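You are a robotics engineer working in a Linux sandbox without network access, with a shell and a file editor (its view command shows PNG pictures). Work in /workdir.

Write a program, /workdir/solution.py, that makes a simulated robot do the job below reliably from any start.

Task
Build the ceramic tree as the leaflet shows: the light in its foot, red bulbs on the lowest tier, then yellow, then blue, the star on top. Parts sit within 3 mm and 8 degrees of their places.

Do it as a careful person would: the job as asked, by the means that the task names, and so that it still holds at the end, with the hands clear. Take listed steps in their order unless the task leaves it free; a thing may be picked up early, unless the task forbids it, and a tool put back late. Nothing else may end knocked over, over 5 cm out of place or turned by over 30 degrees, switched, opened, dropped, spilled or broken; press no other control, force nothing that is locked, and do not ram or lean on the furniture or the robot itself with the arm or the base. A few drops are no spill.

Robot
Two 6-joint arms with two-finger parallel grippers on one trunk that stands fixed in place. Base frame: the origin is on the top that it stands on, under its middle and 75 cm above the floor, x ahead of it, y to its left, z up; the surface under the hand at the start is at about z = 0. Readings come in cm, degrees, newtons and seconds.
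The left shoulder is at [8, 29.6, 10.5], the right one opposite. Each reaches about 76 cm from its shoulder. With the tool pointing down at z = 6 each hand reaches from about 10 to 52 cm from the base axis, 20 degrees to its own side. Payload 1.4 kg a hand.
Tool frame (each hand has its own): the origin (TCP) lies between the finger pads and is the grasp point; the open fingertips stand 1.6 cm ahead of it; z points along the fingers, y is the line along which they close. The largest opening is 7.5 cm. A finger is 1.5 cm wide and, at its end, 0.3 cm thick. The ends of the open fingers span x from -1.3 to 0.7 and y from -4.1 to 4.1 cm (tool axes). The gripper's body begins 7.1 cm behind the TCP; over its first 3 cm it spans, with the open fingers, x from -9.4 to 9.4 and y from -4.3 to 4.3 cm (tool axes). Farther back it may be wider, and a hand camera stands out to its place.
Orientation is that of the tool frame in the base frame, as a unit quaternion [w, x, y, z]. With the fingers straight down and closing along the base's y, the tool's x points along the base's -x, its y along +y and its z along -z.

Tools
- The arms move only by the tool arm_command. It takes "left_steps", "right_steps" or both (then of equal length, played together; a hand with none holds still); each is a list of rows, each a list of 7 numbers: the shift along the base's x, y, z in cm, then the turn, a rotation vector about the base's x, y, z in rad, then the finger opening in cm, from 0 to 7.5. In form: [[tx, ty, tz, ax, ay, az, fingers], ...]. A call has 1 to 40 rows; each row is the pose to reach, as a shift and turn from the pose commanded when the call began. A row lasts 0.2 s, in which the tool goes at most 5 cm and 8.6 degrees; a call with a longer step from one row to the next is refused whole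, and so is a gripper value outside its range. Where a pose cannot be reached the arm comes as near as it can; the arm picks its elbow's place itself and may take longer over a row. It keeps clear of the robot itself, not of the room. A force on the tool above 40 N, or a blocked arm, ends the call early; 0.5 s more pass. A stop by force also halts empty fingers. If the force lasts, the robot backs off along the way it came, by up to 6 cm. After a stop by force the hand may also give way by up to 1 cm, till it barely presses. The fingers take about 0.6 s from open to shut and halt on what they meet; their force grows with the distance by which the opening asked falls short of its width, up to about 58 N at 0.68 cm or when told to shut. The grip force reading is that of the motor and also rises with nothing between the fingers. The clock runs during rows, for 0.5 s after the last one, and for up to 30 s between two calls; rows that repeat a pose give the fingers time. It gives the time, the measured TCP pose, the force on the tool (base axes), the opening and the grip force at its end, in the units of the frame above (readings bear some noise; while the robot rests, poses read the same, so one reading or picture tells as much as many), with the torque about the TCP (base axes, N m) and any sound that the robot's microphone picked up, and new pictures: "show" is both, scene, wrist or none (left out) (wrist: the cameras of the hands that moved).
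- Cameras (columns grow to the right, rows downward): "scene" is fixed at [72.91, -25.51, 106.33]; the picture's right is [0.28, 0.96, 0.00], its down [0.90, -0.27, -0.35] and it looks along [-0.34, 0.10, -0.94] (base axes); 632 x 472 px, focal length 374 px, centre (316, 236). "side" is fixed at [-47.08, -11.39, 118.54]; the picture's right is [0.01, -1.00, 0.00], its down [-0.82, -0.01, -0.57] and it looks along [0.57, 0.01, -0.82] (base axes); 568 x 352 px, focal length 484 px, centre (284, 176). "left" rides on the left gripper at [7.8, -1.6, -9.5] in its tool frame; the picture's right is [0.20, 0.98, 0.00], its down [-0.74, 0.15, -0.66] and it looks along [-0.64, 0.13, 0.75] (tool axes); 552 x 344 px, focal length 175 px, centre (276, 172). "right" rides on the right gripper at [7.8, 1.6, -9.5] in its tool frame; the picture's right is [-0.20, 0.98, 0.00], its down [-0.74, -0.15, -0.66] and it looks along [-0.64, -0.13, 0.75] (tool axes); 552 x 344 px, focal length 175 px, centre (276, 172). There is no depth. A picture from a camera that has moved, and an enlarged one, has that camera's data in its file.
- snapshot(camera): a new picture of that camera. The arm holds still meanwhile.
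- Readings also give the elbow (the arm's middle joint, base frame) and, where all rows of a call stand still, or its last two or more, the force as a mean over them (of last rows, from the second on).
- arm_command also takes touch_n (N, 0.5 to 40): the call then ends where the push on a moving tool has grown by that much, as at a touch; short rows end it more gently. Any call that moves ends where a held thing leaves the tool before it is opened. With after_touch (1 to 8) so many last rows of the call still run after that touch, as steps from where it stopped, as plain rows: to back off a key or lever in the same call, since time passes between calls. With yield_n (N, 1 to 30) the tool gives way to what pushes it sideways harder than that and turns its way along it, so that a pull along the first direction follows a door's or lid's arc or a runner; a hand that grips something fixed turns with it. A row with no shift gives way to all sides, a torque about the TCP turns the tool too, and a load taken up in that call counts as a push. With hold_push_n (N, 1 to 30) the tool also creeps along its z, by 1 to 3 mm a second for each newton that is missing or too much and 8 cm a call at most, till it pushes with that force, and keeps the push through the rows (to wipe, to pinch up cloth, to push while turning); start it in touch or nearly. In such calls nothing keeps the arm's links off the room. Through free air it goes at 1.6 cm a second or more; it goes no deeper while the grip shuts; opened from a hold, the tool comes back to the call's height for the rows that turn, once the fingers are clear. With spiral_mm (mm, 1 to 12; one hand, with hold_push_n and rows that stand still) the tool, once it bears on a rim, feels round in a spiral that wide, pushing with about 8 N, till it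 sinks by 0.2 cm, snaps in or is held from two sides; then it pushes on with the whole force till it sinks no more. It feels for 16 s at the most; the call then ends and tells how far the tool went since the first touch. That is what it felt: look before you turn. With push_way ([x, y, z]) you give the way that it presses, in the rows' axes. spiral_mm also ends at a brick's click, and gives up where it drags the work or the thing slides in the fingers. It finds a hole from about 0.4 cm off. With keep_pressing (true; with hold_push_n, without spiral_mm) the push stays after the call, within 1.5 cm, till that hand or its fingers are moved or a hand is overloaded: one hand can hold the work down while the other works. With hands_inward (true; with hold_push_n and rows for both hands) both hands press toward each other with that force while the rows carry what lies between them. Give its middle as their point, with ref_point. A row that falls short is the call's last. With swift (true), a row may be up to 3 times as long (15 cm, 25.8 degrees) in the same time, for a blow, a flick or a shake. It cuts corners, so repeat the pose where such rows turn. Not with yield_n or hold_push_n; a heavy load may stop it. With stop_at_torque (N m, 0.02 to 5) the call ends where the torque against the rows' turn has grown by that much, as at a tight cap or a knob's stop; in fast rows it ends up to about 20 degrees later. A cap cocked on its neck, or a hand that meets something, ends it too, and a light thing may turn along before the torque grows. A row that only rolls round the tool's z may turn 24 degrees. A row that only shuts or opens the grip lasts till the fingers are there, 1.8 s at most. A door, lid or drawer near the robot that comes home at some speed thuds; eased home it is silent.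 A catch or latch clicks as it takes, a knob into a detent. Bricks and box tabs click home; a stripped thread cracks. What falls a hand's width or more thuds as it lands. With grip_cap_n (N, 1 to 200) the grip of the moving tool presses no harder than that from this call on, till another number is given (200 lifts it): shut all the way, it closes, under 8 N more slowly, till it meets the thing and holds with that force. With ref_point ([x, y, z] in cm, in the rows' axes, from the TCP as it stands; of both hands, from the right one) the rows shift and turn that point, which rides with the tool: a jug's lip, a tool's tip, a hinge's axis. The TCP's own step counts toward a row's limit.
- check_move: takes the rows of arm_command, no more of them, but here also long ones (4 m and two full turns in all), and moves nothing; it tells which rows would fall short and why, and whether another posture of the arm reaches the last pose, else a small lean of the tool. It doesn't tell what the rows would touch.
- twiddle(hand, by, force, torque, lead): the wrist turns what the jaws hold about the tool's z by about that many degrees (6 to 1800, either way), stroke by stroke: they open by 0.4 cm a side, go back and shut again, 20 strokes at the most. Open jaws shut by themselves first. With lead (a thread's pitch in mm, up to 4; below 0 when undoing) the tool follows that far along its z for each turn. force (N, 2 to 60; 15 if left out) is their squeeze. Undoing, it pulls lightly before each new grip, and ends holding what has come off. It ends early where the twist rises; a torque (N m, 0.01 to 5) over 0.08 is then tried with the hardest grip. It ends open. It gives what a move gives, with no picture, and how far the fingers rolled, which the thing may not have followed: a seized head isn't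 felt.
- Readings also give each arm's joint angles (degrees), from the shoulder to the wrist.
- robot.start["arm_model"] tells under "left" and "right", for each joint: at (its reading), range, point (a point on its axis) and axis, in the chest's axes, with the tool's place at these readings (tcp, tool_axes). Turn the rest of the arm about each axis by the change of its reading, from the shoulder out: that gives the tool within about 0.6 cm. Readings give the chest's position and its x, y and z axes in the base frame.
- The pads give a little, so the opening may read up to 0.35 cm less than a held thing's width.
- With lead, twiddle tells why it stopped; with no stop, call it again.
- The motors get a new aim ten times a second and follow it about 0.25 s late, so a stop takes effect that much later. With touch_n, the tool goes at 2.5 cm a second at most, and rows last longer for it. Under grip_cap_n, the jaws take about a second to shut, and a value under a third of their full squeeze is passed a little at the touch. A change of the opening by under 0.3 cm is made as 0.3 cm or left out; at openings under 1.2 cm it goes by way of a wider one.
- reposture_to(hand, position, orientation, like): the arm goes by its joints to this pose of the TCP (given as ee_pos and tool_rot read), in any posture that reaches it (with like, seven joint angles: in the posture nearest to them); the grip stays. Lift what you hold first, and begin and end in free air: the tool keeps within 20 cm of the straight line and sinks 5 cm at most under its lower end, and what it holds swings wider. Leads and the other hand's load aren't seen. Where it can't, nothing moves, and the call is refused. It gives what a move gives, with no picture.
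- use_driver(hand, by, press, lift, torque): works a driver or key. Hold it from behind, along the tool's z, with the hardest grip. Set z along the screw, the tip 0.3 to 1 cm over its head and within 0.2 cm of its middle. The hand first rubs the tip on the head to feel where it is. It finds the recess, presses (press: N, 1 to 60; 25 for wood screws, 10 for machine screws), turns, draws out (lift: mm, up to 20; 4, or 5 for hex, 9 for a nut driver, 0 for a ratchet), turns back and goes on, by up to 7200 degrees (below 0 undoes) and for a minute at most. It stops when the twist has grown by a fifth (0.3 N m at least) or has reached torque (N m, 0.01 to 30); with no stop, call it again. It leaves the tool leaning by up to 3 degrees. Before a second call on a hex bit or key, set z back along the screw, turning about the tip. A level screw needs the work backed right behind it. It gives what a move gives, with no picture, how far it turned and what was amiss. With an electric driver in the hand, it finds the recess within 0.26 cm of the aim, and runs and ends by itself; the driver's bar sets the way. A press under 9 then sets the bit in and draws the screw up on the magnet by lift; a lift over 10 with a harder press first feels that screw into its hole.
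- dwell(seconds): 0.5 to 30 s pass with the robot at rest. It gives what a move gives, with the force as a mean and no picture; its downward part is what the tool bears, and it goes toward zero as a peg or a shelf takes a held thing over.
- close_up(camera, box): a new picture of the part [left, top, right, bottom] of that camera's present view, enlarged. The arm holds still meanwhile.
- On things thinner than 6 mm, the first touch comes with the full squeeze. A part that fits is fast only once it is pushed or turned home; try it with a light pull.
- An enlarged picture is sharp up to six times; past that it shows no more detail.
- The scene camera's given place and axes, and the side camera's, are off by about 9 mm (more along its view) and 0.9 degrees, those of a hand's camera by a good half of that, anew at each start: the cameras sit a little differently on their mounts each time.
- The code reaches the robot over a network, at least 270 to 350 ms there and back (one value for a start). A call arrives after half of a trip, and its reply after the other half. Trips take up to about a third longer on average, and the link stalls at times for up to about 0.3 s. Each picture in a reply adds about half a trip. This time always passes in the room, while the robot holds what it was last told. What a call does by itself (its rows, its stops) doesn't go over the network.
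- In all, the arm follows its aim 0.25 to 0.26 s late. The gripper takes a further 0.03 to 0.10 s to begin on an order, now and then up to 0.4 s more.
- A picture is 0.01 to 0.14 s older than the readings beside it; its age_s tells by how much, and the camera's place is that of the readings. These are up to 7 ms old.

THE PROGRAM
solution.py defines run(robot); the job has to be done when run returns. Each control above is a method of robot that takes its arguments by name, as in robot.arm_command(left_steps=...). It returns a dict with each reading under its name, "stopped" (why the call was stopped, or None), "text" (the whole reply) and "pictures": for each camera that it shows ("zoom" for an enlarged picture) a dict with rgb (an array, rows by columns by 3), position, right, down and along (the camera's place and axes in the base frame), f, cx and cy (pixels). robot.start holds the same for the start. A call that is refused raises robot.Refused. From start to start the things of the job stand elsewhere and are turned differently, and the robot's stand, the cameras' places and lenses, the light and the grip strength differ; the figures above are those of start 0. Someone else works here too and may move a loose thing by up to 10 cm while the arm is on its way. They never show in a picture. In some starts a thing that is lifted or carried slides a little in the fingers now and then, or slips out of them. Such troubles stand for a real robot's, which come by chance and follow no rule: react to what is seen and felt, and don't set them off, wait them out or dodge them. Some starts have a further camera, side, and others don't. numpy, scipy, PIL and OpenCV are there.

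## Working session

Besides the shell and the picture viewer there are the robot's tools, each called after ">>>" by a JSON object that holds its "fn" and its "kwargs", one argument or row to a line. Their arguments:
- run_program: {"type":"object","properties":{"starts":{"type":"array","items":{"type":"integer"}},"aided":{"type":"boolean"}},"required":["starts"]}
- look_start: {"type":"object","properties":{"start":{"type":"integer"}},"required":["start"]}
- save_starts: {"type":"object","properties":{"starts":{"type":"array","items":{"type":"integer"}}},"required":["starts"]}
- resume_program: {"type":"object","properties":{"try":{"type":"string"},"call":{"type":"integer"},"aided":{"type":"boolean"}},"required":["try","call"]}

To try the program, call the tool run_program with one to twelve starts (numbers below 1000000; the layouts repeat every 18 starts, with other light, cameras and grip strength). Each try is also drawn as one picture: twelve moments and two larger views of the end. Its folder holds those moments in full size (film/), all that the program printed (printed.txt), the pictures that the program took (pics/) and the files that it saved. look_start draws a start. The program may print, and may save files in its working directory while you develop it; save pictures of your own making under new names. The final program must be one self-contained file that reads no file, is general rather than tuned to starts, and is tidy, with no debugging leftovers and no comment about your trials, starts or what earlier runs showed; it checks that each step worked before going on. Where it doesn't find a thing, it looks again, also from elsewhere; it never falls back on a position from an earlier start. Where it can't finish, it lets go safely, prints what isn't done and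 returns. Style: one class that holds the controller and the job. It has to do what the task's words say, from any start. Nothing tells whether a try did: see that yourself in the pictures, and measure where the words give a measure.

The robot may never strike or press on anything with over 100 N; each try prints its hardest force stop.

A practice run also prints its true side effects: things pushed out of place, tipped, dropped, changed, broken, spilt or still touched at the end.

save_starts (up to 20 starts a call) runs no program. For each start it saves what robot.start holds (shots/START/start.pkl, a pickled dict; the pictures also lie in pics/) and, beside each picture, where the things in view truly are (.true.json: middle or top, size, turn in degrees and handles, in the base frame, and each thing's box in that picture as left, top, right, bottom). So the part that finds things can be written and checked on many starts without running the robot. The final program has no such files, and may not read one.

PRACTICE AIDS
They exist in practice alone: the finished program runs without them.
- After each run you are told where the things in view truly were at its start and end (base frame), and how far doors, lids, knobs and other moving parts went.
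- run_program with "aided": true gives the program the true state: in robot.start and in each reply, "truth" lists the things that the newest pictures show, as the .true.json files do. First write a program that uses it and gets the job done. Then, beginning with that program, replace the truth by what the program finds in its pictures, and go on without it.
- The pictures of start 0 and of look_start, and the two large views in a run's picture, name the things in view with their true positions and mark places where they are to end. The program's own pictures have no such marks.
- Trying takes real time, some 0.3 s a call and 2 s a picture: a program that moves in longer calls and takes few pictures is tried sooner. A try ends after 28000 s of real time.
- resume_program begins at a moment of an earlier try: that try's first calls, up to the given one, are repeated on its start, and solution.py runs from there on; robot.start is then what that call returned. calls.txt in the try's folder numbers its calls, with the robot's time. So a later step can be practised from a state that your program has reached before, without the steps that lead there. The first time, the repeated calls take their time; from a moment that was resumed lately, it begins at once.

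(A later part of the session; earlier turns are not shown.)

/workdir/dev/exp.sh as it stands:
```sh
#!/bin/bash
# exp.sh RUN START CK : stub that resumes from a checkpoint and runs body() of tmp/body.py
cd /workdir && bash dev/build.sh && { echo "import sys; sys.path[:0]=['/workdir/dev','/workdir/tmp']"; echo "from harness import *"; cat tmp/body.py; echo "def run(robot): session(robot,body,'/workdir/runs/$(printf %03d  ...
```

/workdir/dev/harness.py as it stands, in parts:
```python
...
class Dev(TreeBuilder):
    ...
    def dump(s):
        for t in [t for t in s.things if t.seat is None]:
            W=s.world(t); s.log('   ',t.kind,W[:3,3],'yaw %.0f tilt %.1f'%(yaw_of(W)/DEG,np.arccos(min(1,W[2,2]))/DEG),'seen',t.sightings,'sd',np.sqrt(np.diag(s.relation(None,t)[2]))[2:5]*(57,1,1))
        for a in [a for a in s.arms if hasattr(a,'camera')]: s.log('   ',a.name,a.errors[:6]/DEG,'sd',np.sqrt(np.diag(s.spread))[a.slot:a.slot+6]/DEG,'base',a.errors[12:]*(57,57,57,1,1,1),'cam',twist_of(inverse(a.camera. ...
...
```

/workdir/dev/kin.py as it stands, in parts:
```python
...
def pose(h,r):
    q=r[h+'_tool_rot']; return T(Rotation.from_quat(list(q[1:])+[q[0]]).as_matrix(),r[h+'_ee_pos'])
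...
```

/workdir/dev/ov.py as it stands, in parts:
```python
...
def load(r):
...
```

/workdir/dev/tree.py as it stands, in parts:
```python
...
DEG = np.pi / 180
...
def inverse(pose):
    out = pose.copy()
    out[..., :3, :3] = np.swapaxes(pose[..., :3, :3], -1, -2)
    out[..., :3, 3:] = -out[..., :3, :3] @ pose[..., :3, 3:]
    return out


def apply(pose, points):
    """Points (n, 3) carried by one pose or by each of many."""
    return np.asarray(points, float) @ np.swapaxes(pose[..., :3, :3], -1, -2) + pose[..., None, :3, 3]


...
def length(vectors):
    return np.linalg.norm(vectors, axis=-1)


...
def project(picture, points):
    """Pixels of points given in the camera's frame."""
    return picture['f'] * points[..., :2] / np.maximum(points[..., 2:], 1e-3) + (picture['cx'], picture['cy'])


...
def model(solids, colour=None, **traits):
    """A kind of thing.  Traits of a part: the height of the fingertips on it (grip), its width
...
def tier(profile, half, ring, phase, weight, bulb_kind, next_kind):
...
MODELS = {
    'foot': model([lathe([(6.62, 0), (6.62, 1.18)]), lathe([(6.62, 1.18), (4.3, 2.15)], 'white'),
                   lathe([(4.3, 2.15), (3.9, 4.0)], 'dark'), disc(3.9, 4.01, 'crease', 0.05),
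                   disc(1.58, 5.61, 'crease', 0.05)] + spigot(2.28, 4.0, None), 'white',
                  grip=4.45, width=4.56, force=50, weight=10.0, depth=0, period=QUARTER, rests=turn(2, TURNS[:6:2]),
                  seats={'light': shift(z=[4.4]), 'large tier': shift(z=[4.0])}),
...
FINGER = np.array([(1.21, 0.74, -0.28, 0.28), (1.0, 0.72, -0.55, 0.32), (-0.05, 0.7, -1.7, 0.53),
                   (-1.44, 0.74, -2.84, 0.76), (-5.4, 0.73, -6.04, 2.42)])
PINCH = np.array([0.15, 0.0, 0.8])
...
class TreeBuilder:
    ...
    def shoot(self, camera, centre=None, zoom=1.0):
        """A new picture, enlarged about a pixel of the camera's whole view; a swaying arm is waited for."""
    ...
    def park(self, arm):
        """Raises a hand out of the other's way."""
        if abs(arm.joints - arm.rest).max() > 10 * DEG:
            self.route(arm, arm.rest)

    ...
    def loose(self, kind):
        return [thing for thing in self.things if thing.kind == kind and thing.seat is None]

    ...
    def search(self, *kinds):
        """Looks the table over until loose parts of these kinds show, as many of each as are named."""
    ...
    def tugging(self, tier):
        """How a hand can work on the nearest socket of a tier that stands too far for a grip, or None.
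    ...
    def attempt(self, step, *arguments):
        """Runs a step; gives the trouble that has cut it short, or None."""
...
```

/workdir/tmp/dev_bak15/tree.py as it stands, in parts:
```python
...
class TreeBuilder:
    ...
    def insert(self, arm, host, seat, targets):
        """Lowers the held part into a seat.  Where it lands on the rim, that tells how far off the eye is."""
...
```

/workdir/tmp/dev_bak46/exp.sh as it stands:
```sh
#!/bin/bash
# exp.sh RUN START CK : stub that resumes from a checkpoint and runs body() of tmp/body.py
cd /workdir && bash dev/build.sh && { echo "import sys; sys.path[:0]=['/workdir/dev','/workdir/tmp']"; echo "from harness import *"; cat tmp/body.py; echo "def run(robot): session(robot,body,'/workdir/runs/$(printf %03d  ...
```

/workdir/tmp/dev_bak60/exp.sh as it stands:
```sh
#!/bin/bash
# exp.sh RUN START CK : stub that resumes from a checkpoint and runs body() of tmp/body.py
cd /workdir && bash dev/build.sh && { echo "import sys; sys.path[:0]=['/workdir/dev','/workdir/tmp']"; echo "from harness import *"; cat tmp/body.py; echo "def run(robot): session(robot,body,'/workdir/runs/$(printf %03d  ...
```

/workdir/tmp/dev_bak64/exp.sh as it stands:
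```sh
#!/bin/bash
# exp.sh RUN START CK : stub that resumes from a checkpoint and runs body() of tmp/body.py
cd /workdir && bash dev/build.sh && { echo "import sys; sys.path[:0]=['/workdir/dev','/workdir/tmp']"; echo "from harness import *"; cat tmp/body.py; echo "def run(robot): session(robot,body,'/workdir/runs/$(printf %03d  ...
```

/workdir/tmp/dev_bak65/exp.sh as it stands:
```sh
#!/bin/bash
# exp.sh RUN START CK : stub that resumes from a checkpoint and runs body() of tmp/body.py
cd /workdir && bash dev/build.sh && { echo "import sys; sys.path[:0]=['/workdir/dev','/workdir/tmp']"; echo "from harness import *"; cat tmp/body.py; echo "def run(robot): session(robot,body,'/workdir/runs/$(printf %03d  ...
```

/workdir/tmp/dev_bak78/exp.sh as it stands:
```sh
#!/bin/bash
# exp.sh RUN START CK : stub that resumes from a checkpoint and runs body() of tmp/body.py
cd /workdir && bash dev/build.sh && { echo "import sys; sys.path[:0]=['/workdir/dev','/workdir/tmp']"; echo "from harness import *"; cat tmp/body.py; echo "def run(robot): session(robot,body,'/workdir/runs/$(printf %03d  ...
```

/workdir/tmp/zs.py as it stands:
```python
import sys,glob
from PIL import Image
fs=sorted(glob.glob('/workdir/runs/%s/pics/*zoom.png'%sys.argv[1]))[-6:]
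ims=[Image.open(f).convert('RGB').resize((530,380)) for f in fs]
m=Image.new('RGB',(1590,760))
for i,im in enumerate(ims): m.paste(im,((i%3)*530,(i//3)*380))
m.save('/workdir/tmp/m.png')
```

View /workdir/tmp/m.png

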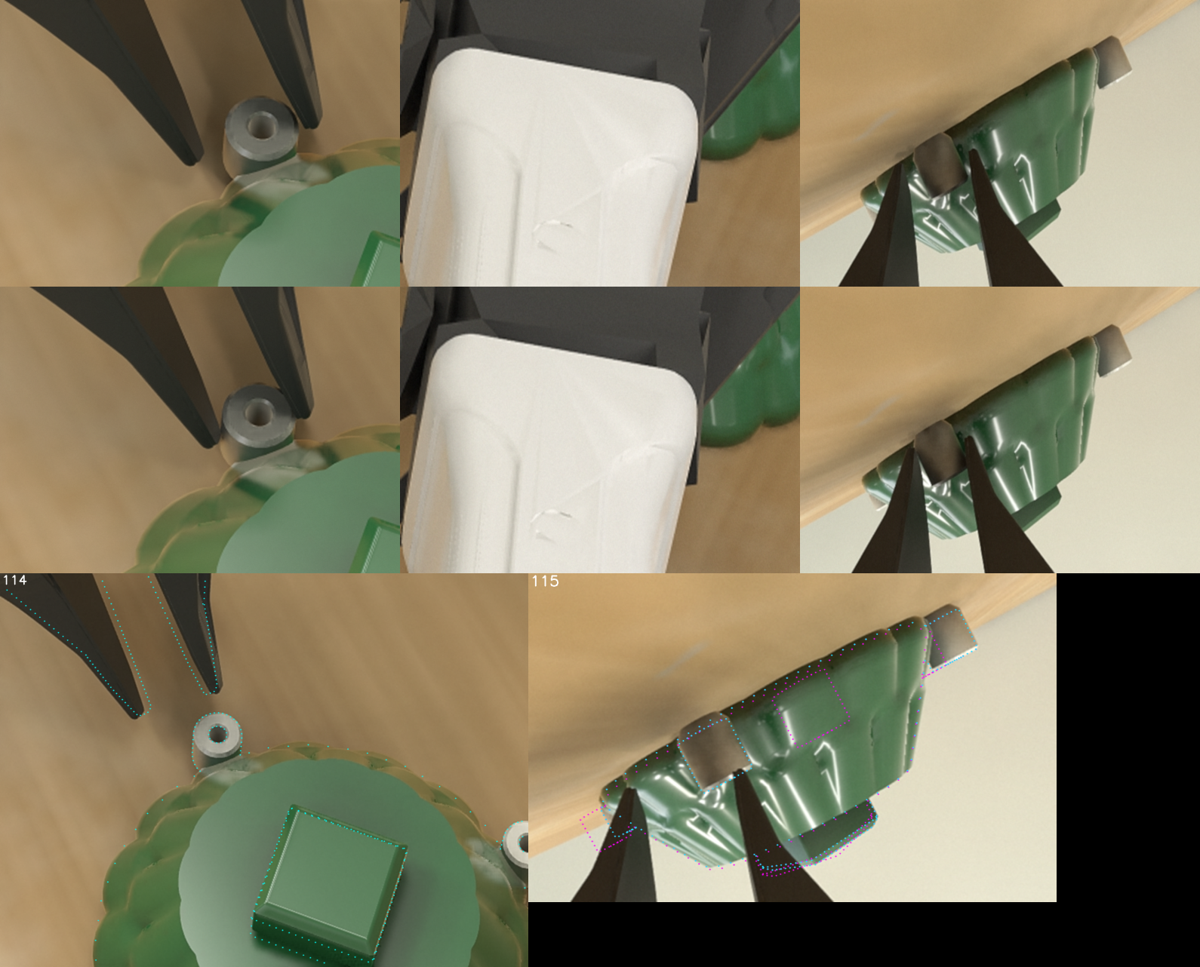

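```bash
cd /workdir; python3 dev/ov.py 78:169 3 530 195 -198 -200 -201 -254 -219; grep -A28 " END" runs/078_start169/dbg.txt | head -3; grep -E "^ *196 " runs/078_start169/dbg.txt | cut -c1-200 | head -3; sed -n '/^ *19[0-9]/p' runs/078_start169/calls.txt | cut -c1-160 | head -0
```

```text
 514  1162 END robot time 1095 clock 1014
 196   423    TEXT stopped in row 12 (right hand): the held thing left the tool; the commanded pose is now the measured one
 196   423 MISHAP advance RuntimeError the right arm was stopped: stopped in row 12 (right hand): the held thing left the tool; the commanded pose is now the measured one
```

View /workdir/tmp/m.png

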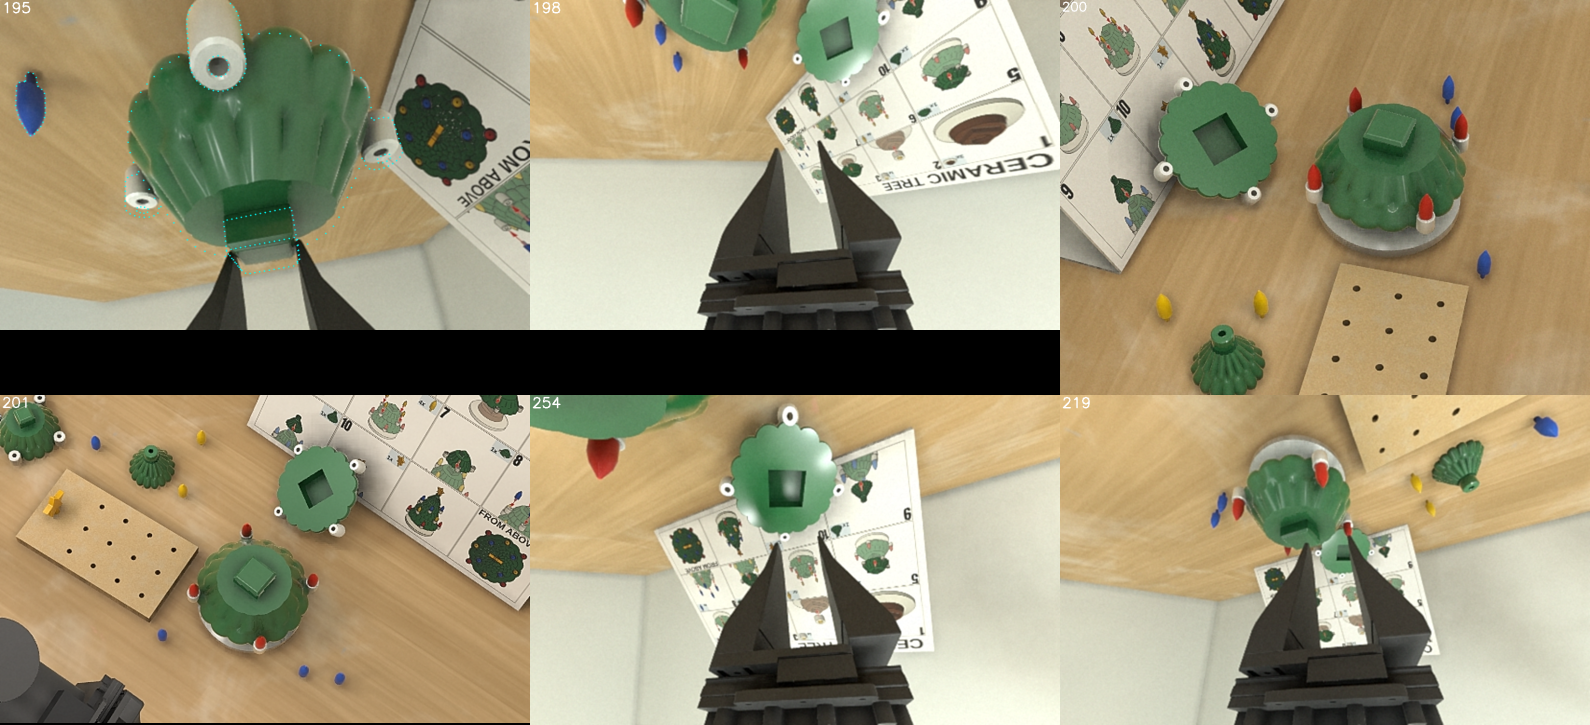

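```bash
cd /workdir; cat > tmp/slips.py <<'E'
import glob,re,os
n=0
for d in sorted(glob.glob('/workdir/runs/0[4-7]*_start*')):
    if not os.path.exists(d+'/dbg.txt'): continue
    L=[l for l in open(d+'/dbg.txt') if not re.match(r' *\d+ +\d+     ',l)]
    if len(L)<300: continue
    n+=1
    for i,l in enumerate(L):
        if 'MISHAP advance' in l and ('left the tool' in l or 'slipped' in l):
            j=max(k for k in range(i) if 'PLAN' in L[k]); g=max([k for k in range(i) if 'grip ->' in L[k]])
            kind=L[j].split()[3]
            seq=[]
            for m in L[g:i]:
                w=m.split()
                if w[2]=='pic': seq.append(' '.join(x for x in w[5:] if kind in x)[:34])
                elif w[2] in('slide','route','alight'): seq.append(w[2][0]+(w[-1] if w[2]!='route' else ''))
                elif w[2]=='grip': seq.append('g'+w[4])
            print(d[-12:],L[i].split()[0],kind,re.search(r'row \d+|slipped',l).group(),'|',' '.join(seq)[:150])
print(n)
E
python3 tmp/slips.py; grep -n "^def slack" -A10 dev/p*.py; grep -n "def take_over" -A16 dev/p*.py; sed -n '/^def grasp/,/^def /p' dev/p2_things.py
```

```text
045_start102 475 tip row 7 | g1.71
/045_start99 536 blue row 3 | g1.01
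046_start128 432 tip row 12 | g1.6 s1.6 !tip:0.93/42 tip:0.96/4
046_start132 510 small row 7 | g2.05
064_start157 361 small row 6 | g2.02
064_start167 519 medium row 12 | g2.76 s2.76 medium:0.84/0 r medium:0.69/0 medium:0.71/0 medium:0.71/0 r r  r
078_start164 93 large row 10 | g3.56
078_start169 196 medium row 12 | g2.75 s2.73 medium:0.65/23
078_start173 396 tip row 7 | g1.7
72
dev/p3_filter.py:23:def slack(part, tilt, slide):
dev/p3_filter.py-24-    """The covariance of a part that may have pivoted and slid between the fingers."""
dev/p3_filter.py-25-    carry = adjoint(shift(z=part.grip + 0.4))
dev/p3_filter.py-26-    return carry @ spread_of(tilt, tilt / 2 if part.period else 0.1, slide, slide) @ carry.T
dev/p3_filter.py-27-
dev/p3_filter.py-28-
dev/p3_filter.py-29-def cheapest(legs):
dev/p3_filter.py-30-    return min((leg for leg in legs if leg and np.isfinite(leg.cost)), key=lambda leg: leg.cost, default=None)
dev/p3_filter.py-31-
dev/p3_filter.py-32-
dev/p3_filter.py-33-def picture_pose(picture):
dev/p3_filter.py:169:    def take_over(self, arm, thing):
dev/p3_filter.py-170-        """Makes a part that the fingers have closed on, and so centred, a part of the hand."""
dev/p3_filter.py-171-        pose = self.relation(arm, thing)[0]
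dev/p3_filter.py-172-        pose[1, 3] -= apply(pose, [Z * thing.model.grip])[0, 1]
dev/p3_filter.py-173-        self.rehome(thing, arm, pose, np.eye(6), slack(thing.model, 3, 0.07))
dev/p3_filter.py-174-        arm.held = thing
dev/p3_filter.py-175-
dev/p3_filter.py-176-    def hand_over(self, thing, host, seat):
dev/p3_filter.py-177-        """Takes a part that was let go of to be near its seat."""
dev/p3_filter.py-178-        self.rehome(thing, host, seat, np.zeros((6, 6)), spread_of(3, 3 if thing.model.period else 0.1, 0.15, 0.3))
dev/p3_filter.py-179-
dev/p3_filter.py-180-    def measure(self, frame, body, offset, noise):
dev/p3_filter.py-181-        """Takes in that a body lies by a twist off its estimate in another's frame, true to within some noise."""
dev/p3_filter.py-182-        _, rates, spread = self.relation(frame, body)
dev/p3_filter.py-183-        self.absorb(rates, spread, spread @ np.linalg.solve(spread + noise, offset), np.linalg.inv(noise))
dev/p3_filter.py-184-
dev/p3_filter.py-185-    def doubt(self, frame, body):
def grasp(part, pose, tilt):
    """The tool's poses on a part at some poses, tilted from the part's axis about the line along which it closes."""
    tips = np.array([(x, 0, z) for z, *edges, _ in FINGER[:3] for x in edges])
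    hold = attitude(0, tilt) @ shift(*-PINCH)
    tool = pose @ shift(z=part.grip - apply(hold, tips)[..., 2].min(-1)) @ hold
    floor = np.maximum(apply(pose, part.corners)[..., 2].min(-1), 0) + 0.25
    return shift(z=np.maximum(floor - apply(tool, tips)[..., 2].min(-1), 0)) @ tool
```

```bash
cd /workdir; grep -n "recs" -B3 -A6 dev/harness.py | head -70
```

```text
22-class Dev(TreeBuilder):
23-    verbose=1
24-    def __init__(s,robot):
25:        s.f=open('dbg.txt','w',buffering=1); s.t0=time.time(); s.recs=[]; s.moves=[]; s.real=robot
26-        s.robot=Proxy(robot,s.log); super().__init__(s.robot)
27-    def log(s,*a): print('%4d %5.0f'%(s.robot.n,time.time()-s.t0),*a,file=s.f)
28-    def shoot(s,camera,*a,**k):
29-        v=super().shoot(camera,*a,**k); v.n=s.robot.n; v.fits=[]
30:        s.recs.append(dict(n=v.n,cam=camera.name,pic={k:v for k,v in v.picture.items() if k!='rgb'},fits=v.fits,eye=s.world(camera),
31-            state=[(t.kind,s.world(t)) for t in s.things],arms=[(a.reading.copy(),a.errors.copy(),a.width) for a in s.arms],truth=s.robot.last.get('truth')))
32-        return v
33-    def snap(s,camera,*a):
34-        p=super().snap(camera,*a); arm=camera.parent
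35-        if arm:
36-            sw=twist_of(inverse(shift(*arm.offset)@arm.told@camera.given)@picture_pose(p)); a,b=length(sw[:3])/DEG,length(sw[3:])
--
106-            W=s.world(t); s.log('   ',t.kind,W[:3,3],'yaw %.0f tilt %.1f'%(yaw_of(W)/DEG,np.arccos(min(1,W[2,2]))/DEG),'seen',t.sightings,'sd',np.sqrt(np.diag(s.relation(None,t)[2]))[2:5]*(57,1,1))
107-        for a in [a for a in s.arms if hasattr(a,'camera')]: s.log('   ',a.name,a.errors[:6]/DEG,'sd',np.sqrt(np.diag(s.spread))[a.slot:a.slot+6]/DEG,'base',a.errors[12:]*(57,57,57,1,1,1),'cam',twist_of(inverse(a.camera.given)@a.camera.pose)*(57,57,57,1,1,1))
108-    def checkpoint(s):
109:        pickle.dump({k:getattr(s,k) for k in s.__dict__ if k not in('f','t0','recs','moves','real','robot')},open('ck_%d.pkl'%s.robot.n,'wb'))
110-    def restore(s,path):
111-        s.__dict__.update(pickle.load(open(path,'rb'))); s.robot.n=int(path.split('_')[-1][:-4])
112-        for t in s.things: t.model=next((m for k,m in FALLEN if k==t.kind and len(m.rests)==len(t.model.rests)),MODELS[t.kind]); t.solids=t.model.solids
113-        s.__dict__.setdefault("missed",None); [(t.__dict__.setdefault("tries",[]),t.__dict__.setdefault("tilt",0.0)) for t in s.things]
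114-        for a in s.arms: a.__dict__.setdefault("lead",0.0); a.offset=np.linalg.solve(a.sums[:,:6],a.sums[:,6])[3:]
115-    def close(s,end=True):
116-        if end: s.dump(); s.log('END robot time %.0f clock %.0f'%(s.robot.t,s.robot.clock))
117:        pickle.dump(s.recs,open('recs.pkl','wb'))
118-def session(robot,body,ck=None):
119-    D=Dev(robot)
120-    try:
121-        if ck: D.restore(ck)
122-        body(D)
123-    except Exception: D.log(traceback.format_exc()); print('EXC',traceback.format_exc().split('\n')[-2])
```

```bash
cd /workdir; export OMP_NUM_THREADS=1; cat > tmp/slides.py <<'E'
import sys; sys.path.insert(0,'/workdir/dev')
from tree import *
import glob,re,os,pickle,collections
cam={}
for side,s in (('left',-1),('right',1)):
    P=np.eye(4); P[:3,3]=(7.8,1.6*s,-9.5); P[:3,0]=(-0.2*s,0.98,0); P[:3,1]=(-0.74,-0.15*s,-0.66); P[:3,2]=(-0.64,-0.13*s,0.75)
    u,_,v=np.linalg.svd(P[:3,:3]); P[:3,:3]=u@v; cam[side]=P
tips=np.array([(x,0,z) for z,*e,_ in FINGER[:3] for x in e])
tot=collections.Counter()
for d in sorted(glob.glob('/workdir/runs/0[5-7]*_start*')):
    if not os.path.exists(d+'/recs.pkl'): continue
    L=[l.split() for l in open(d+'/dbg.txt') if not re.match(r' *\d+ +\d+     ',l)]
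    if len(L)<300: continue
    R={r['n']:r for r in pickle.load(open(d+'/recs.pkl','rb'))}
    kind=None; held=False
    for w in L:
        if len(w)<3: continue
        if w[2]=='PLAN': kind=w[3]
        if w[2]=='grip' and kind!='tug': held=True; seq=[]; n0=w[0]
        if held and w[2]=='pic' and int(w[0]) in R and w[3] in cam:
            best=None
            for k,slot,pose,ok,*_ in R[int(w[0])]['fits']:
                if k.startswith(kind) and ok:
                    T=cam[w[3]]@pose
                    if length(apply(T,[Z*MODELS[k].grip])[0]-PINCH)<2.5 and not k.endswith('bulb'):
                        t=apply(inverse(T),tips); best=(t[:,2].min()-MODELS[k].grip, np.arctan2(-T[0,2],-T[2,2])/DEG)
            if best: seq.append(best)
        if held and (w[2]=='release' or w[2]=='MISHAP' and 'left the' in ' '.join(w)):
            held=False
            if seq:
                s=np.array(seq); tot[kind]+=1
                if s[:,0].max()>0.45 or np.ptp(s[:,1])>9: print(d[-12:],n0,kind,w[2],' '.join('%.2f/%.0f'%tuple(x) for x in s)[:120])
print(tot)
E
python3 tmp/slides.py
```

```text
060_start134 53 light release 0.85/8 0.84/8 0.83/8 0.83/8 0.82/8
060_start134 76 large release 0.82/23 0.82/23 0.81/23 0.82/23 0.82/23
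060_start134 300 small release 0.50/30 0.50/30 0.50/30 0.50/30
060_start134 427 tip release 0.52/46 0.51/46 0.52/47 0.50/47 0.50/47 0.50/47 0.52/48 0.50/48 0.51/48
060_start135 72 large release 0.60/30 0.59/30 0.59/30 0.60/30 0.59/30 0.60/30
060_start135 449 star release 0.51/48 0.51/48 0.51/48 0.51/48 0.51/49 0.51/49
060_start138 91 light release 0.43/16 0.46/16 0.41/16 0.42/16 0.41/16 0.41/16
060_start149 59 foot release 0.69/38 0.70/37
060_start149 460 small release 0.11/36 0.23/35 0.47/34 0.49/34 0.49/34
064_start147 50 light release 0.88/8 0.89/8 0.88/8 0.87/8
064_start147 77 large release 0.62/23 0.61/22 0.60/22 0.61/22 0.61/22 0.61/22
064_start147 195 medium release 0.81/31 1.04/30 1.04/30 1.05/30
064_start147 321 small release 0.42/30 0.42/30 0.84/29 0.83/29 0.83/29 0.83/29 0.83/29
064_start148 129 large release 1.05/21 1.03/21 1.05/21 1.05/21 1.05/21
064_start148 352 small release 0.83/28 1.11/26 1.14/27 1.15/27 1.15/27 1.16/27
064_start148 585 star release -0.09/45 0.62/48 0.63/48 0.63/48
064_start154 139 large release -0.08/15 0.52/13 0.53/13 0.54/13 0.54/13 0.54/13
064_start167 806 tip release -0.40/38 -0.40/39 -0.41/39 -0.40/39 -0.40/39 -0.41/48 -0.42/49 -0.42/49 -0.51/51 -0.51/51 -0.52/51 -0.52/51
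065_start152 112 light release 0.65/7 0.65/7 0.64/7
065_start152 137 large release 0.71/22 0.71/22 0.71/22 0.72/22 0.72/22
065_start152 369 small release 0.48/29 0.47/29 0.48/29 0.48/29 0.48/29
065_start166 75 large release 0.69/22 0.68/22 0.68/22 0.69/22 0.69/22 0.69/22
065_start166 307 small release 0.57/29 0.57/29 0.57/29 0.57/29 0.57/29
065_start171 294 small release 0.05/44 0.66/43 0.64/43 0.64/43 0.64/43
065_start172 184 foot release 0.62/8 0.62/8
065_start172 200 light release 0.74/7 0.78/7 0.74/7 0.74/7
065_start172 219 large release 0.67/15 0.66/15 0.67/15 0.67/15
065_start172 325 medium release 0.61/22 0.61/22 0.61/22 0.60/22 0.60/22
065_start172 559 tip release 0.46/38 0.48/38 0.51/38 0.49/38 0.49/38 0.48/38 0.49/39 0.48/39 0.48/39 0.47/39 0.45/39 0.44/39 0.45/39
065_start185 54 foot release 1.04/38 1.06/37
065_start185 72 foot release 0.64/7 0.63/7
065_start185 88 light release 0.47/7 0.47/7 0.47/7 0.46/7
065_start185 175 large release 0.71/53 0.69/53 0.68/53 0.69/53
071_start293 47 foot release 0.04/37 0.56/37
078_start162 50 light release 1.36/15 1.36/15 1.37/15 1.36/15 1.36/15
078_start162 108 large release 0.69/45 0.68/45 0.67/45 0.69/45 0.69/45
078_start162 207 medium release 0.75/37 0.76/37 0.75/37 0.76/37 0.76/37
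078_start162 315 small release 1.09/30 1.09/30 1.09/30 1.09/30 1.09/30 1.09/30
078_start162 422 tip release 0.96/38 1.00/38 1.00/38 0.99/38 0.99/38 0.99/38 0.95/39 0.95/39 0.95/39 0.86/43 0.83/44 0.83/44
078_start162 461 star release 0.83/39 0.83/39 0.82/39 0.83/40
078_start164 51 foot release 0.96/7 0.96/7
078_start164 71 light release 0.72/22 0.71/22 0.71/22 0.71/22
078_start164 267 medium release 0.55/22 0.56/22 0.55/22 0.55/22
078_start173 172 medium release -0.04/30 0.46/28 0.46/28 0.46/28 0.45/28
078_start419 77 foot release 1.02/7 1.02/7
078_start419 93 light release 0.80/7 0.80/7 0.80/7 0.79/7
078_start419 221 large release 1.08/15 1.08/15 1.08/15 1.08/15 1.08/15
078_start419 548 small release 0.79/30 0.79/29 0.79/30 0.79/30
078_start419 677 tip release 0.71/38 0.72/38 0.72/38 0.70/38 0.60/43 0.58/44 0.57/45 0.51/47 0.50/48 0.49/48
078_start419 712 star release 0.74/39 0.74/39 0.73/39 0.74/40
078_start437 655 tip release 0.23/38 0.24/38 0.25/38 0.24/38 0.23/38 0.17/42 0.14/43 0.13/43 0.11/46 0.07/47 0.06/47
Counter({'large': 52, 'medium': 50, 'light': 47, 'small': 44, 'tip': 42, 'star': 42, 'foot': 22})
```

```bash
cd /workdir; python3 dev/ov.py 78:169 2 790 192 195; cat >> tmp/slides.py <<'E'
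R={r['n']:r for r in pickle.load(open('/workdir/runs/078_start169/recs.pkl','rb'))}
for n in (192,195):
  for k,slot,pose,ok,*_ in R[n]['fits']:
    if k.startswith('medium'):
        T=cam['right']@pose; t=apply(inverse(T),tips); print(n,ok,t[:,2].min()-MODELS[k].grip,t[:,0].round(2), np.arctan2(-T[0,2],-T[2,2])/DEG)
E
sed -i "s#runs/0\[5-7\]\*_start\*#runs/078_start169#" tmp/slides.py; OMP_NUM_THREADS=1 python3 tmp/slides.py
```

```text
Counter({'light': 1, 'large': 1, 'medium': 1})
192 True -0.031272615831719364 [-0.37 -0.37 -0.37 -0.38 -0.37 -0.39] 37.0488484014636
195 True 0.22343204295250985 [ 0.16  1.01  0.06  1.12 -0.5   1.5 ] 33.43262218626713
```

View /workdir/tmp/m.png

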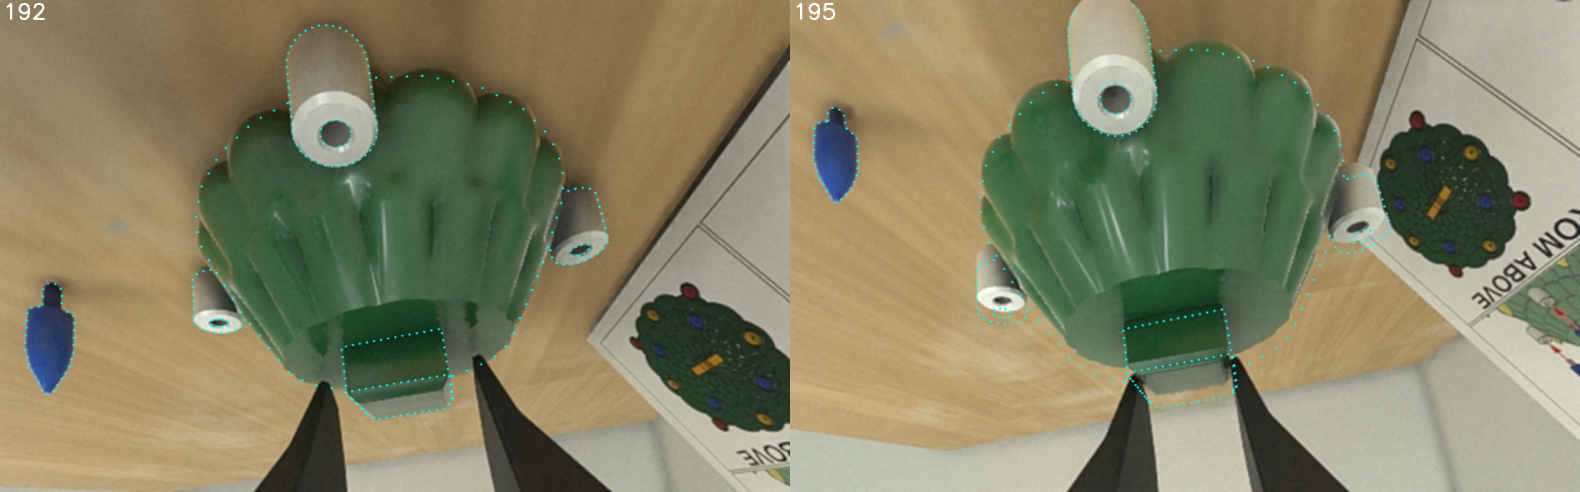

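```bash
cd /workdir; awk '/PLAN tug/{f=1} f' runs/078_start294/dbg.txt | grep -E "PLAN|MISHAP|  tug |grip|pic right.*large|TEXT" | sed -E 's/ +/ /g' | cut -c1-150 | head -70; echo; awk '/PLAN tug/{f=1} f' runs/078_start312/dbg.txt | grep -E "PLAN tug|MISHAP|  tug |grip|TEXT" | sed -E 's/ +/ /g' | cut -c1-130 | head -22
```

```text
 113 223 PLAN tug large tier [79.11 -9.82 -0.02] 0.0 [-4.44 6.84 0. ] cost -11.1
 115 229 pic right f174 large:0.77/3 0.0s
 117 232 pic right f174 large:0.72/2 0.1s
 120 237 pic right f232 !large:0.57/2 !large:0.50/1 large:0.57/2 0.1s
 123 241 pic right f249 !large:0.54/2 !large:0.31/1 large:0.54/2 0.3s
 124 244 tug [ 2.2 0.6 -1.05] miss [ 0.11 -0.11 0.63] F [-4. -2. -0.] w 0.0
 125 245 grip -> 0.0 0.0
 132 269 PLAN tug large tier [79.12 -7.23 -0. ] 2.4 [-13.55 -4.28 -0. ] cost -0.6
 134 278 pic right f174 large:0.73/1 medium:0.71/2 blue:1.00/1 yellow:1.00/0 0.1s
 136 284 pic right f174 large:0.71/1 medium:0.71/1 blue:1.00/0 yellow:0.95/0 0.1s
 139 291 pic right f647 !large:0.53/4 !large:0.55/2 large:0.53/4 0.2s
 140 296 tug [ 2.54 0.71 -1.8 ] miss [1.3 0.3 4.85] F [-5. -1. 5.] w 2.41
 141 300 grip -> 0.0 44.8
 143 304 TEXT stopped in row 2 (right hand): the arm was blocked (hand on something outside); the commanded pose is now the measured one
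 143 304 MISHAP advance RuntimeError the right arm was stopped: stopped in row 2 (right hand): the arm was blocked (hand on something outside); the co
 144 308 PLAN tug large tier [79.06 -7.26 0. ] 2.4 [-13.48 -4.26 -0. ] cost -0.7
 146 314 pic right f174 !large:0.17/0 !large:0.19/4 !large:0.17/0 !medium:0.20/0 !blue:0.11/0 !yellow:0.32/3 0.2s -blue[57.3 8.8 0. ]
 146 314 MISHAP advance RuntimeError the large tier is not where it was
 150 326 PLAN tug large tier [80.49 -6.42 -0. ] 2.4 [-15. -4.82 -0. ] cost 5.7
 152 334 pic right f174 large:0.78/1 0.0s
 154 338 pic right f174 large:0.73/1 0.0s
 157 343 pic right f373 !large:0.58/0 !large:0.56/1 large:0.58/0 0.3s
 158 346 tug [ 2.62 0.81 -1.83] miss [1.04 0.47 4.53] F [-6. -2. 4.] w 2.41
 159 350 grip -> 0.0 44.4
 166 363 PLAN tug large tier [81.47 -6.04 -0. ] 0.0 [-3.22 4.57 0. ] cost -10.4
 169 371 pic right f174 large:0.82/1 0.0s
 171 373 pic right f174 large:0.75/3 0.0s
 174 377 pic right f214 large:0.63/1 0.0s
 175 378 TEXT stopped in row 2 (right hand): the force on the tool passed its limit at 40 N (the readings are from after the stop); the commanded pose
 175 378 MISHAP advance RuntimeError the right arm was stopped: stopped in row 2 (right hand): the force on the tool passed its limit at 40 N (the rea
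 176 381 PLAN tug large tier [81.44 -6.06 0. ] 0.0 [-3.22 4.57 0. ] cost -10.4
 178 384 pic right f174 large:0.75/3 0.0s
 180 387 pic right f174 large:0.74/0 0.0s
 183 392 pic right f193 !large:0.56/1 !large:0.59/0 large:0.56/1 0.2s
 186 396 pic right f212 large:0.63/0 0.1s
 187 399 tug [ 2.19 0.72 -1.19] miss [0.15 0.02 0.55] F [-5. -2. 0.] w 0.09
 188 400 grip -> 0.09 0.1
 198 420 PLAN tug large tier [81.32 -4.97 -0. ] 2.4 [-14.49 -4.89 -0. ] cost 6.2
 201 427 pic right f174 large:0.75/0 0.1s
 203 431 pic right f174 large:0.77/1 0.1s
 206 437 pic right f402 large:0.62/1 0.0s
 209 442 pic right f412 !large:0.61/0 !large:0.60/0 large:0.61/0 0.2s
 210 445 tug [ 2.67 0.93 -1.74] miss [1.36 0.44 5.17] F [-4. -1. 5.] w 2.38
 211 448 grip -> 0.0 44.9
 212 449 TEXT stopped in row 1 (right hand): the arm was blocked (hand on something outside); the commanded pose is now the measured one
 212 449 MISHAP advance RuntimeError the right arm was stopped: stopped in row 1 (right hand): the arm was blocked (hand on something outside); the co
 213 452 PLAN tug large tier [81.27 -4.97 0. ] 2.4 [-14.45 -4.87 -0. ] cost 5.8
 215 457 pic right f174 !large:0.05/1 !large:0.07/1 !large:0.05/1 0.1s
 215 457 MISHAP advance RuntimeError the large tier is not where it was
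 221 470 PLAN tug large tier [82.33 -5. -0. ] 2.4 [-17.03 -5.66 -0. ] cost 12.6
 224 477 pic right f174 large:0.82/1 0.0s
 226 480 pic right f174 large:0.80/1 0.0s
 229 485 pic right f289 !large:0.62/3 !large:0.56/1 large:0.62/3 0.2s
 232 488 pic right f306 large:0.64/1 0.1s
 233 492 tug [ 2.76 0.98 -1.71] miss [1.34 0.54 5.16] F [-5. -2. 4.] w 2.41
 234 495 grip -> 0.0 38.1
 241 509 MISHAP advance LookupError no large tier can be brought to its place
 242 513 MISHAP advance LookupError no large tier can be brought to its place

 108 216 PLAN tug large tier [78.88 -9.85 -0.02] 0.0 [-4.44 6.86 0. ] cost -11.1
 116 235 tug [ 2.03 0.54 -1.11] miss [0.15 0.01 0.54] F [-4. -0. 1.] w 0.0
 117 236 grip -> 0.0 44.5
 124 259 PLAN tug large tier [78.89 -7.33 -0. ] 2.4 [-13.47 -4.22 -0. ] cost -0.8
 132 287 tug [ 2.56 0.73 -1.82] miss [1.26 0.07 4.55] F [-6. -2. 5.] w 2.4
 133 290 TEXT stopped in row 1 (right hand): the held thing left the tool; the commanded pose is now the measured one
 133 290 MISHAP grip RuntimeError the right arm was stopped: stopped in row 1 (right hand): the held thing left the tool; the comm
 140 305 PLAN tug large tier [80.14 -6.33 -0. ] 2.4 [-14.86 -4.77 -0. ] cost 5.1
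 151 329 tug [ 2.49 0.74 -1.76] miss [0.97 0.17 4.61] F [-4. -2. 5.] w 2.4
 152 332 grip -> 1.95 15.9
 154 342 TEXT stopped in row 4 (right hand): the held thing left the tool; the commanded pose is now the measured one
 154 342 MISHAP slide RuntimeError the right arm was stopped: stopped in row 4 (right hand): the held thing left the tool; the com
 160 355 PLAN tug large tier [77.95 -6.35 -0. ] 0.0 [-4.06 5.66 0. ] cost -11.3
 168 373 tug [ 2.06 0.69 -1.15] miss [0.11 0. 0.52] F [-4. -1. 1.] w 0.03
 169 373 grip -> 0.03 0.1
 177 393 PLAN tug large tier [77.63 -4.34 -0. ] 2.4 [-7.83 -2.82 -0. ] cost -0.7
 188 420 tug [ 2.53 0.97 -1.61] miss [0.98 0.08 4.7 ] F [-7. -2. 6.] w 2.4
 189 424 grip -> 1.63 16.6
 217 488 grip -> 3.58 34.7
 239 536 grip -> 3.58 34.3
 266 595 grip -> 1.09 24.6
 285 637 grip -> 1.09 24.2
```

```bash
cd /workdir; ls runs/078_start294/ck_* | xargs -n1 basename | tr '\n' ' '; awk '$1>=132 && $1<=143' runs/078_start294/dbg.txt | sed -E 's/ +/ /g' | cut -c1-150; cat > tmp/body.py <<'E'
def body(D):
    D.search('large tier'); tier=D.loose('large tier')[0]; leg=D.tugging(tier); arm=leg.arm; real=D.follow
    def pic():
        P=arm.pose; D.log('POSE',P[:3,3],P[2,:3],'tip',apply(P,[(0.74,0,1.21)])[0],'socket',min(apply(tier.pose,tier.model.sockets),key=lambda s:s[0]),arm.width,arm.joints/DEG)
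        for c in D.cameras:
            if c.parent is None: D.shoot(c,project(c.picture,apply(inverse(c.pose),[tier.pose[:3,3]+(-11,-2,1)]))[0],6)
        D.shoot(arm.camera,(276,150),1.5)
    def follow(arm,path,free=True,**k):
        if len(path)==8 and not free:
            D.log(path/DEG); pic(); real(arm,path,free,**k); pic(); raise RuntimeError('stop')
        real(arm,path,free,**k)
    D.follow=follow
    D.attempt(D.tug,leg); del D.follow
E
bash dev/exp.sh 78 294 129
```

```text
ck_113.pkl ck_129.pkl ck_132.pkl ck_144.pkl ck_147.pkl ck_150.pkl ck_162.pkl ck_166.pkl ck_176.pkl ck_194.pkl ck_198.pkl ck_213.pkl ck_215.pkl ck_221.pkl ck_237.pkl ck_241.pkl ck_242.pkl ck_36.pkl ck_63.pkl ck_86.pkl  132 265 pic scene f1315 medium:0.89/0 yellow:1.00/0 large:0.84/0 0.1s +large[79.1 -7.2 -0. ]
 132 269 PLAN tug large tier [79.12 -7.23 -0. ] 2.4 [-13.55 -4.28 -0. ] cost -0.6
 133 276 route right [ 69. -13. 5.9] [ 14. 52. 58. 17. -14. -38.] miss [ 0.11 -0.15 0.9 ]
 134 278 pic right f174 large:0.73/1 medium:0.71/2 blue:1.00/1 yellow:1.00/0 0.1s
 135 283 route right [ 68.9 -12.9 4.6] [ 14. 53. 59. 16. -14. -37.] miss [-0.01 -0.05 -0.35]
 136 284 pic right f174 large:0.71/1 medium:0.71/1 blue:1.00/0 yellow:0.95/0 0.1s
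 137 288 slide [ 0.28 0.13 -0.15] miss [-0.01 -0.01 -0.14] F [-4. -2. 0.] w 2.41
 138 290 slide [ 1.44 0.46 -1.86] miss [0.04 0.08 0.12] F [-5. -0. -0.] w 2.41
 139 291 pic right f647 !large:0.53/4 !large:0.55/2 large:0.53/4 0.2s
 140 296 tug [ 2.54 0.71 -1.8 ] miss [1.3 0.3 4.85] F [-5. -1. 5.] w 2.41
 141 300 grip -> 0.0 44.8
 142 302 release -> 2.38 [ 0.63 -0.29 1.85]
 143 304 TEXT stopped in row 2 (right hand): the arm was blocked (hand on something outside); the commanded pose is now the measured one
 143 304 MISHAP advance RuntimeError the right arm was stopped: stopped in row 2 (right hand): the arm was blocked (hand on something outside); the co
```

>>> {"fn": "resume_program", "kwargs": {
  "try": "078_start294",
  "call": 129
}}

```text
start 294: the program ran to its end; ended at 236 s after 19 calls; force stops 0; side effects: tree large is still touched; picture: runs/079_start294/film.png
truly, at the start (base frame, cm): tree foot middle [53.1, -1.0, 2.8], turned -3.0 degrees; battery light middle [59.9, -12.9, 1.3], turned 119.0 degrees; large tree tier middle [80.0, -9.6, 3.0], turned 14.0 degrees; red peg bulb middle [9.3, -7.4, 1.9], turned 73.0 degrees; red peg bulb middle [31.3, 12.0, 1.9], turned -124.0 degrees; red peg bulb middle [9.8, 15.5, 1.9], turned 26.0 degrees; red peg bulb middle [25.8, 24.5, 1.9], turned -60.0 degrees; medium tree tier middle [69.1, 13.0, 2.8], turned -8.0 degrees; yellow peg bulb middle [31.9, 18.4, 1.9], turned -119.0 degrees; yellow peg bulb middle [65.6, -0.6, 1.9], turned -155.0 degrees; yellow peg bulb middle [29.1, -5.8, 1.9], turned 104.0 degrees; yellow peg bulb middle [16.1, 13.2, 1.9], turned -24.0 degrees; small tree tier middle [28.8, -12.8, 2.6], turned 92.0 degrees; blue peg bulb middle [49.6, -15.5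, 1.9], turned -127.0 degrees; blue peg bulb middle [58.2, 8.9, 1.9], turned 84.0 degrees; blue peg bulb middle [26.3, 16.9, 1.9], turned -166.0 degrees
truly, at the end (base frame, cm): tree foot middle [41.0, -19.8, 2.8], turned 91.0 degrees; battery light middle [40.9, -19.7, 5.7], turned 119.0 degrees; large tree tier middle [81.2, -6.2, 3.0], turned -5.0 degrees; red peg bulb middle [9.3, -7.4, 1.9], turned 73.0 degrees; red peg bulb middle [31.3, 12.0, 1.9], turned -124.0 degrees; red peg bulb middle [9.8, 15.5, 1.9], turned 26.0 degrees; red peg bulb middle [25.8, 24.5, 1.9], turned -60.0 degrees; medium tree tier middle [69.1, 13.0, 2.8], turned -8.0 degrees; yellow peg bulb middle [31.9, 18.4, 1.9], turned -119.0 degrees; yellow peg bulb middle [65.6, -0.6, 1.9], turned -155.0 degrees; yellow peg bulb middle [29.1, -5.8, 1.9], turned 104.0 degrees; yellow peg bulb middle [16.1, 13.2, 1.9], turned -24.0 degrees; small tree tier middle [28.8, -12.8, 2.6], turned 92.0 degrees; blue peg bulb middle [37.0, 3.0, 2.6], turned -96.0 degrees; blue peg bulb middle [58.2, 8.9, 1.9], turned 84.0 degrees; blue peg bulb middle [26.3, 16.9, 1.9], turned -166.0 degrees
```

```bash
cd /workdir; grep -v "^ *[0-9]* *[0-9]*     " runs/079_start294/dbg.txt | sed -E 's/ +/ /g' | cut -c1-200 | tail -16; python3 tmp/zs.py 079_start294
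```

```text
 138 26 follow [ 1.66 0.38 -1.48] miss [-0.03 0.07 -0.25] F [-4. -0. 0.] w 2.41
 139 27 pic right f654 !large:0.56/2 !large:0.56/1 large:0.56/2 0.1s
 139 27 [[ 14.25 60.5 54.04 13.85 -14.52 -37.53]
 [ 14.27 61.85 51.42 15.1 -14.5 -37.52]
 [ 14.29 63.3 48.62 16.45 -14.48 -37.5 ]
 [ 14.32 64.87 45.58 17.93 -14.46 -37.49]
 [ 14.34 66.59 42.22 19.56 -14.45 -37.47]
 [ 14.36 68.52 38.42 21.43 -14.43 -37.46]
 [ 14.38 70.79 33.92 23.65 -14.41 -37.44]
 [ 14.4 73.71 28.1 26.55 -14.39 -37.43]]
 139 27 POSE [ 70.62 -12.18 2.2 ] [-0.72 -0.36 -0.6 ] tip [ 71.29 -12.15 0.94] socket [ 73.32 -11.62 0.01] 2.41 [ 14.38 60.18 51.33 17.01 -14.42 -37.67]
 143 34 follow [ 2.59 0.7 -1.41] miss [1.33 0.35 4.86] F [-6. -2. 5.] w 2.41
 143 34 POSE [ 74.55 -11.12 5.65] [-0.76 -0.41 -0.51] tip [ 75.35 -11.05 4.48] socket [ 73.32 -11.62 0.01] 2.41 [ 14.42 71.04 26.96 23.9 -14.46 -37.6 ]
 146 37 SWAY 4.26 deg 2.74 cm
 148 41 MISHAP tug RuntimeError stop
 148 41 END robot time 36 clock 236
```

View /workdir/tmp/m.png

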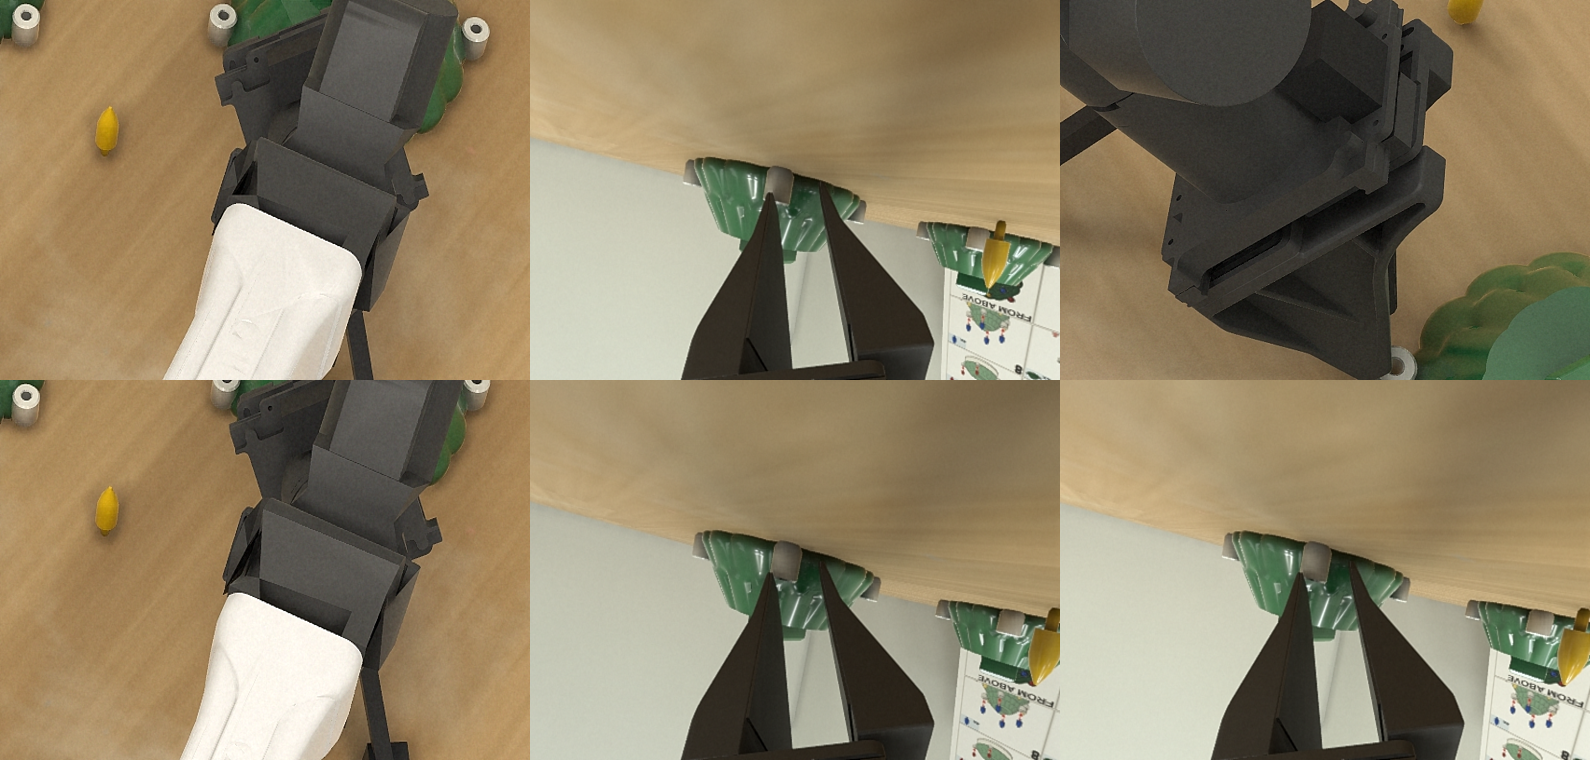

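```bash
cd /workdir; cat > tmp/body.py <<'E'
def body(D):
    arm=D.arms[1]; D.park(D.arms[0]); out=[]
    for q in ((20,20,50,20,0,100),(20,20,50,20,0,-80),(20,20,50,20,0,-115),(20,10,50,-10,0,-10),(20,10,50,-10,0,60)):
        if D.attempt(D.route,arm,np.array(q)*DEG): continue
        for c in D.cameras:
            if c.parent is None:
                v=D.shoot(c,project(c.picture,apply(inverse(c.pose)@arm.pose,[(7,1,-10)]))[0],7)
                out.append((v.picture,inverse(c.pose)@arm.pose))
    pickle.dump(out,open('housing.pkl','wb'))
E
bash dev/exp.sh 78 294 129
```

```text
(no output)
```

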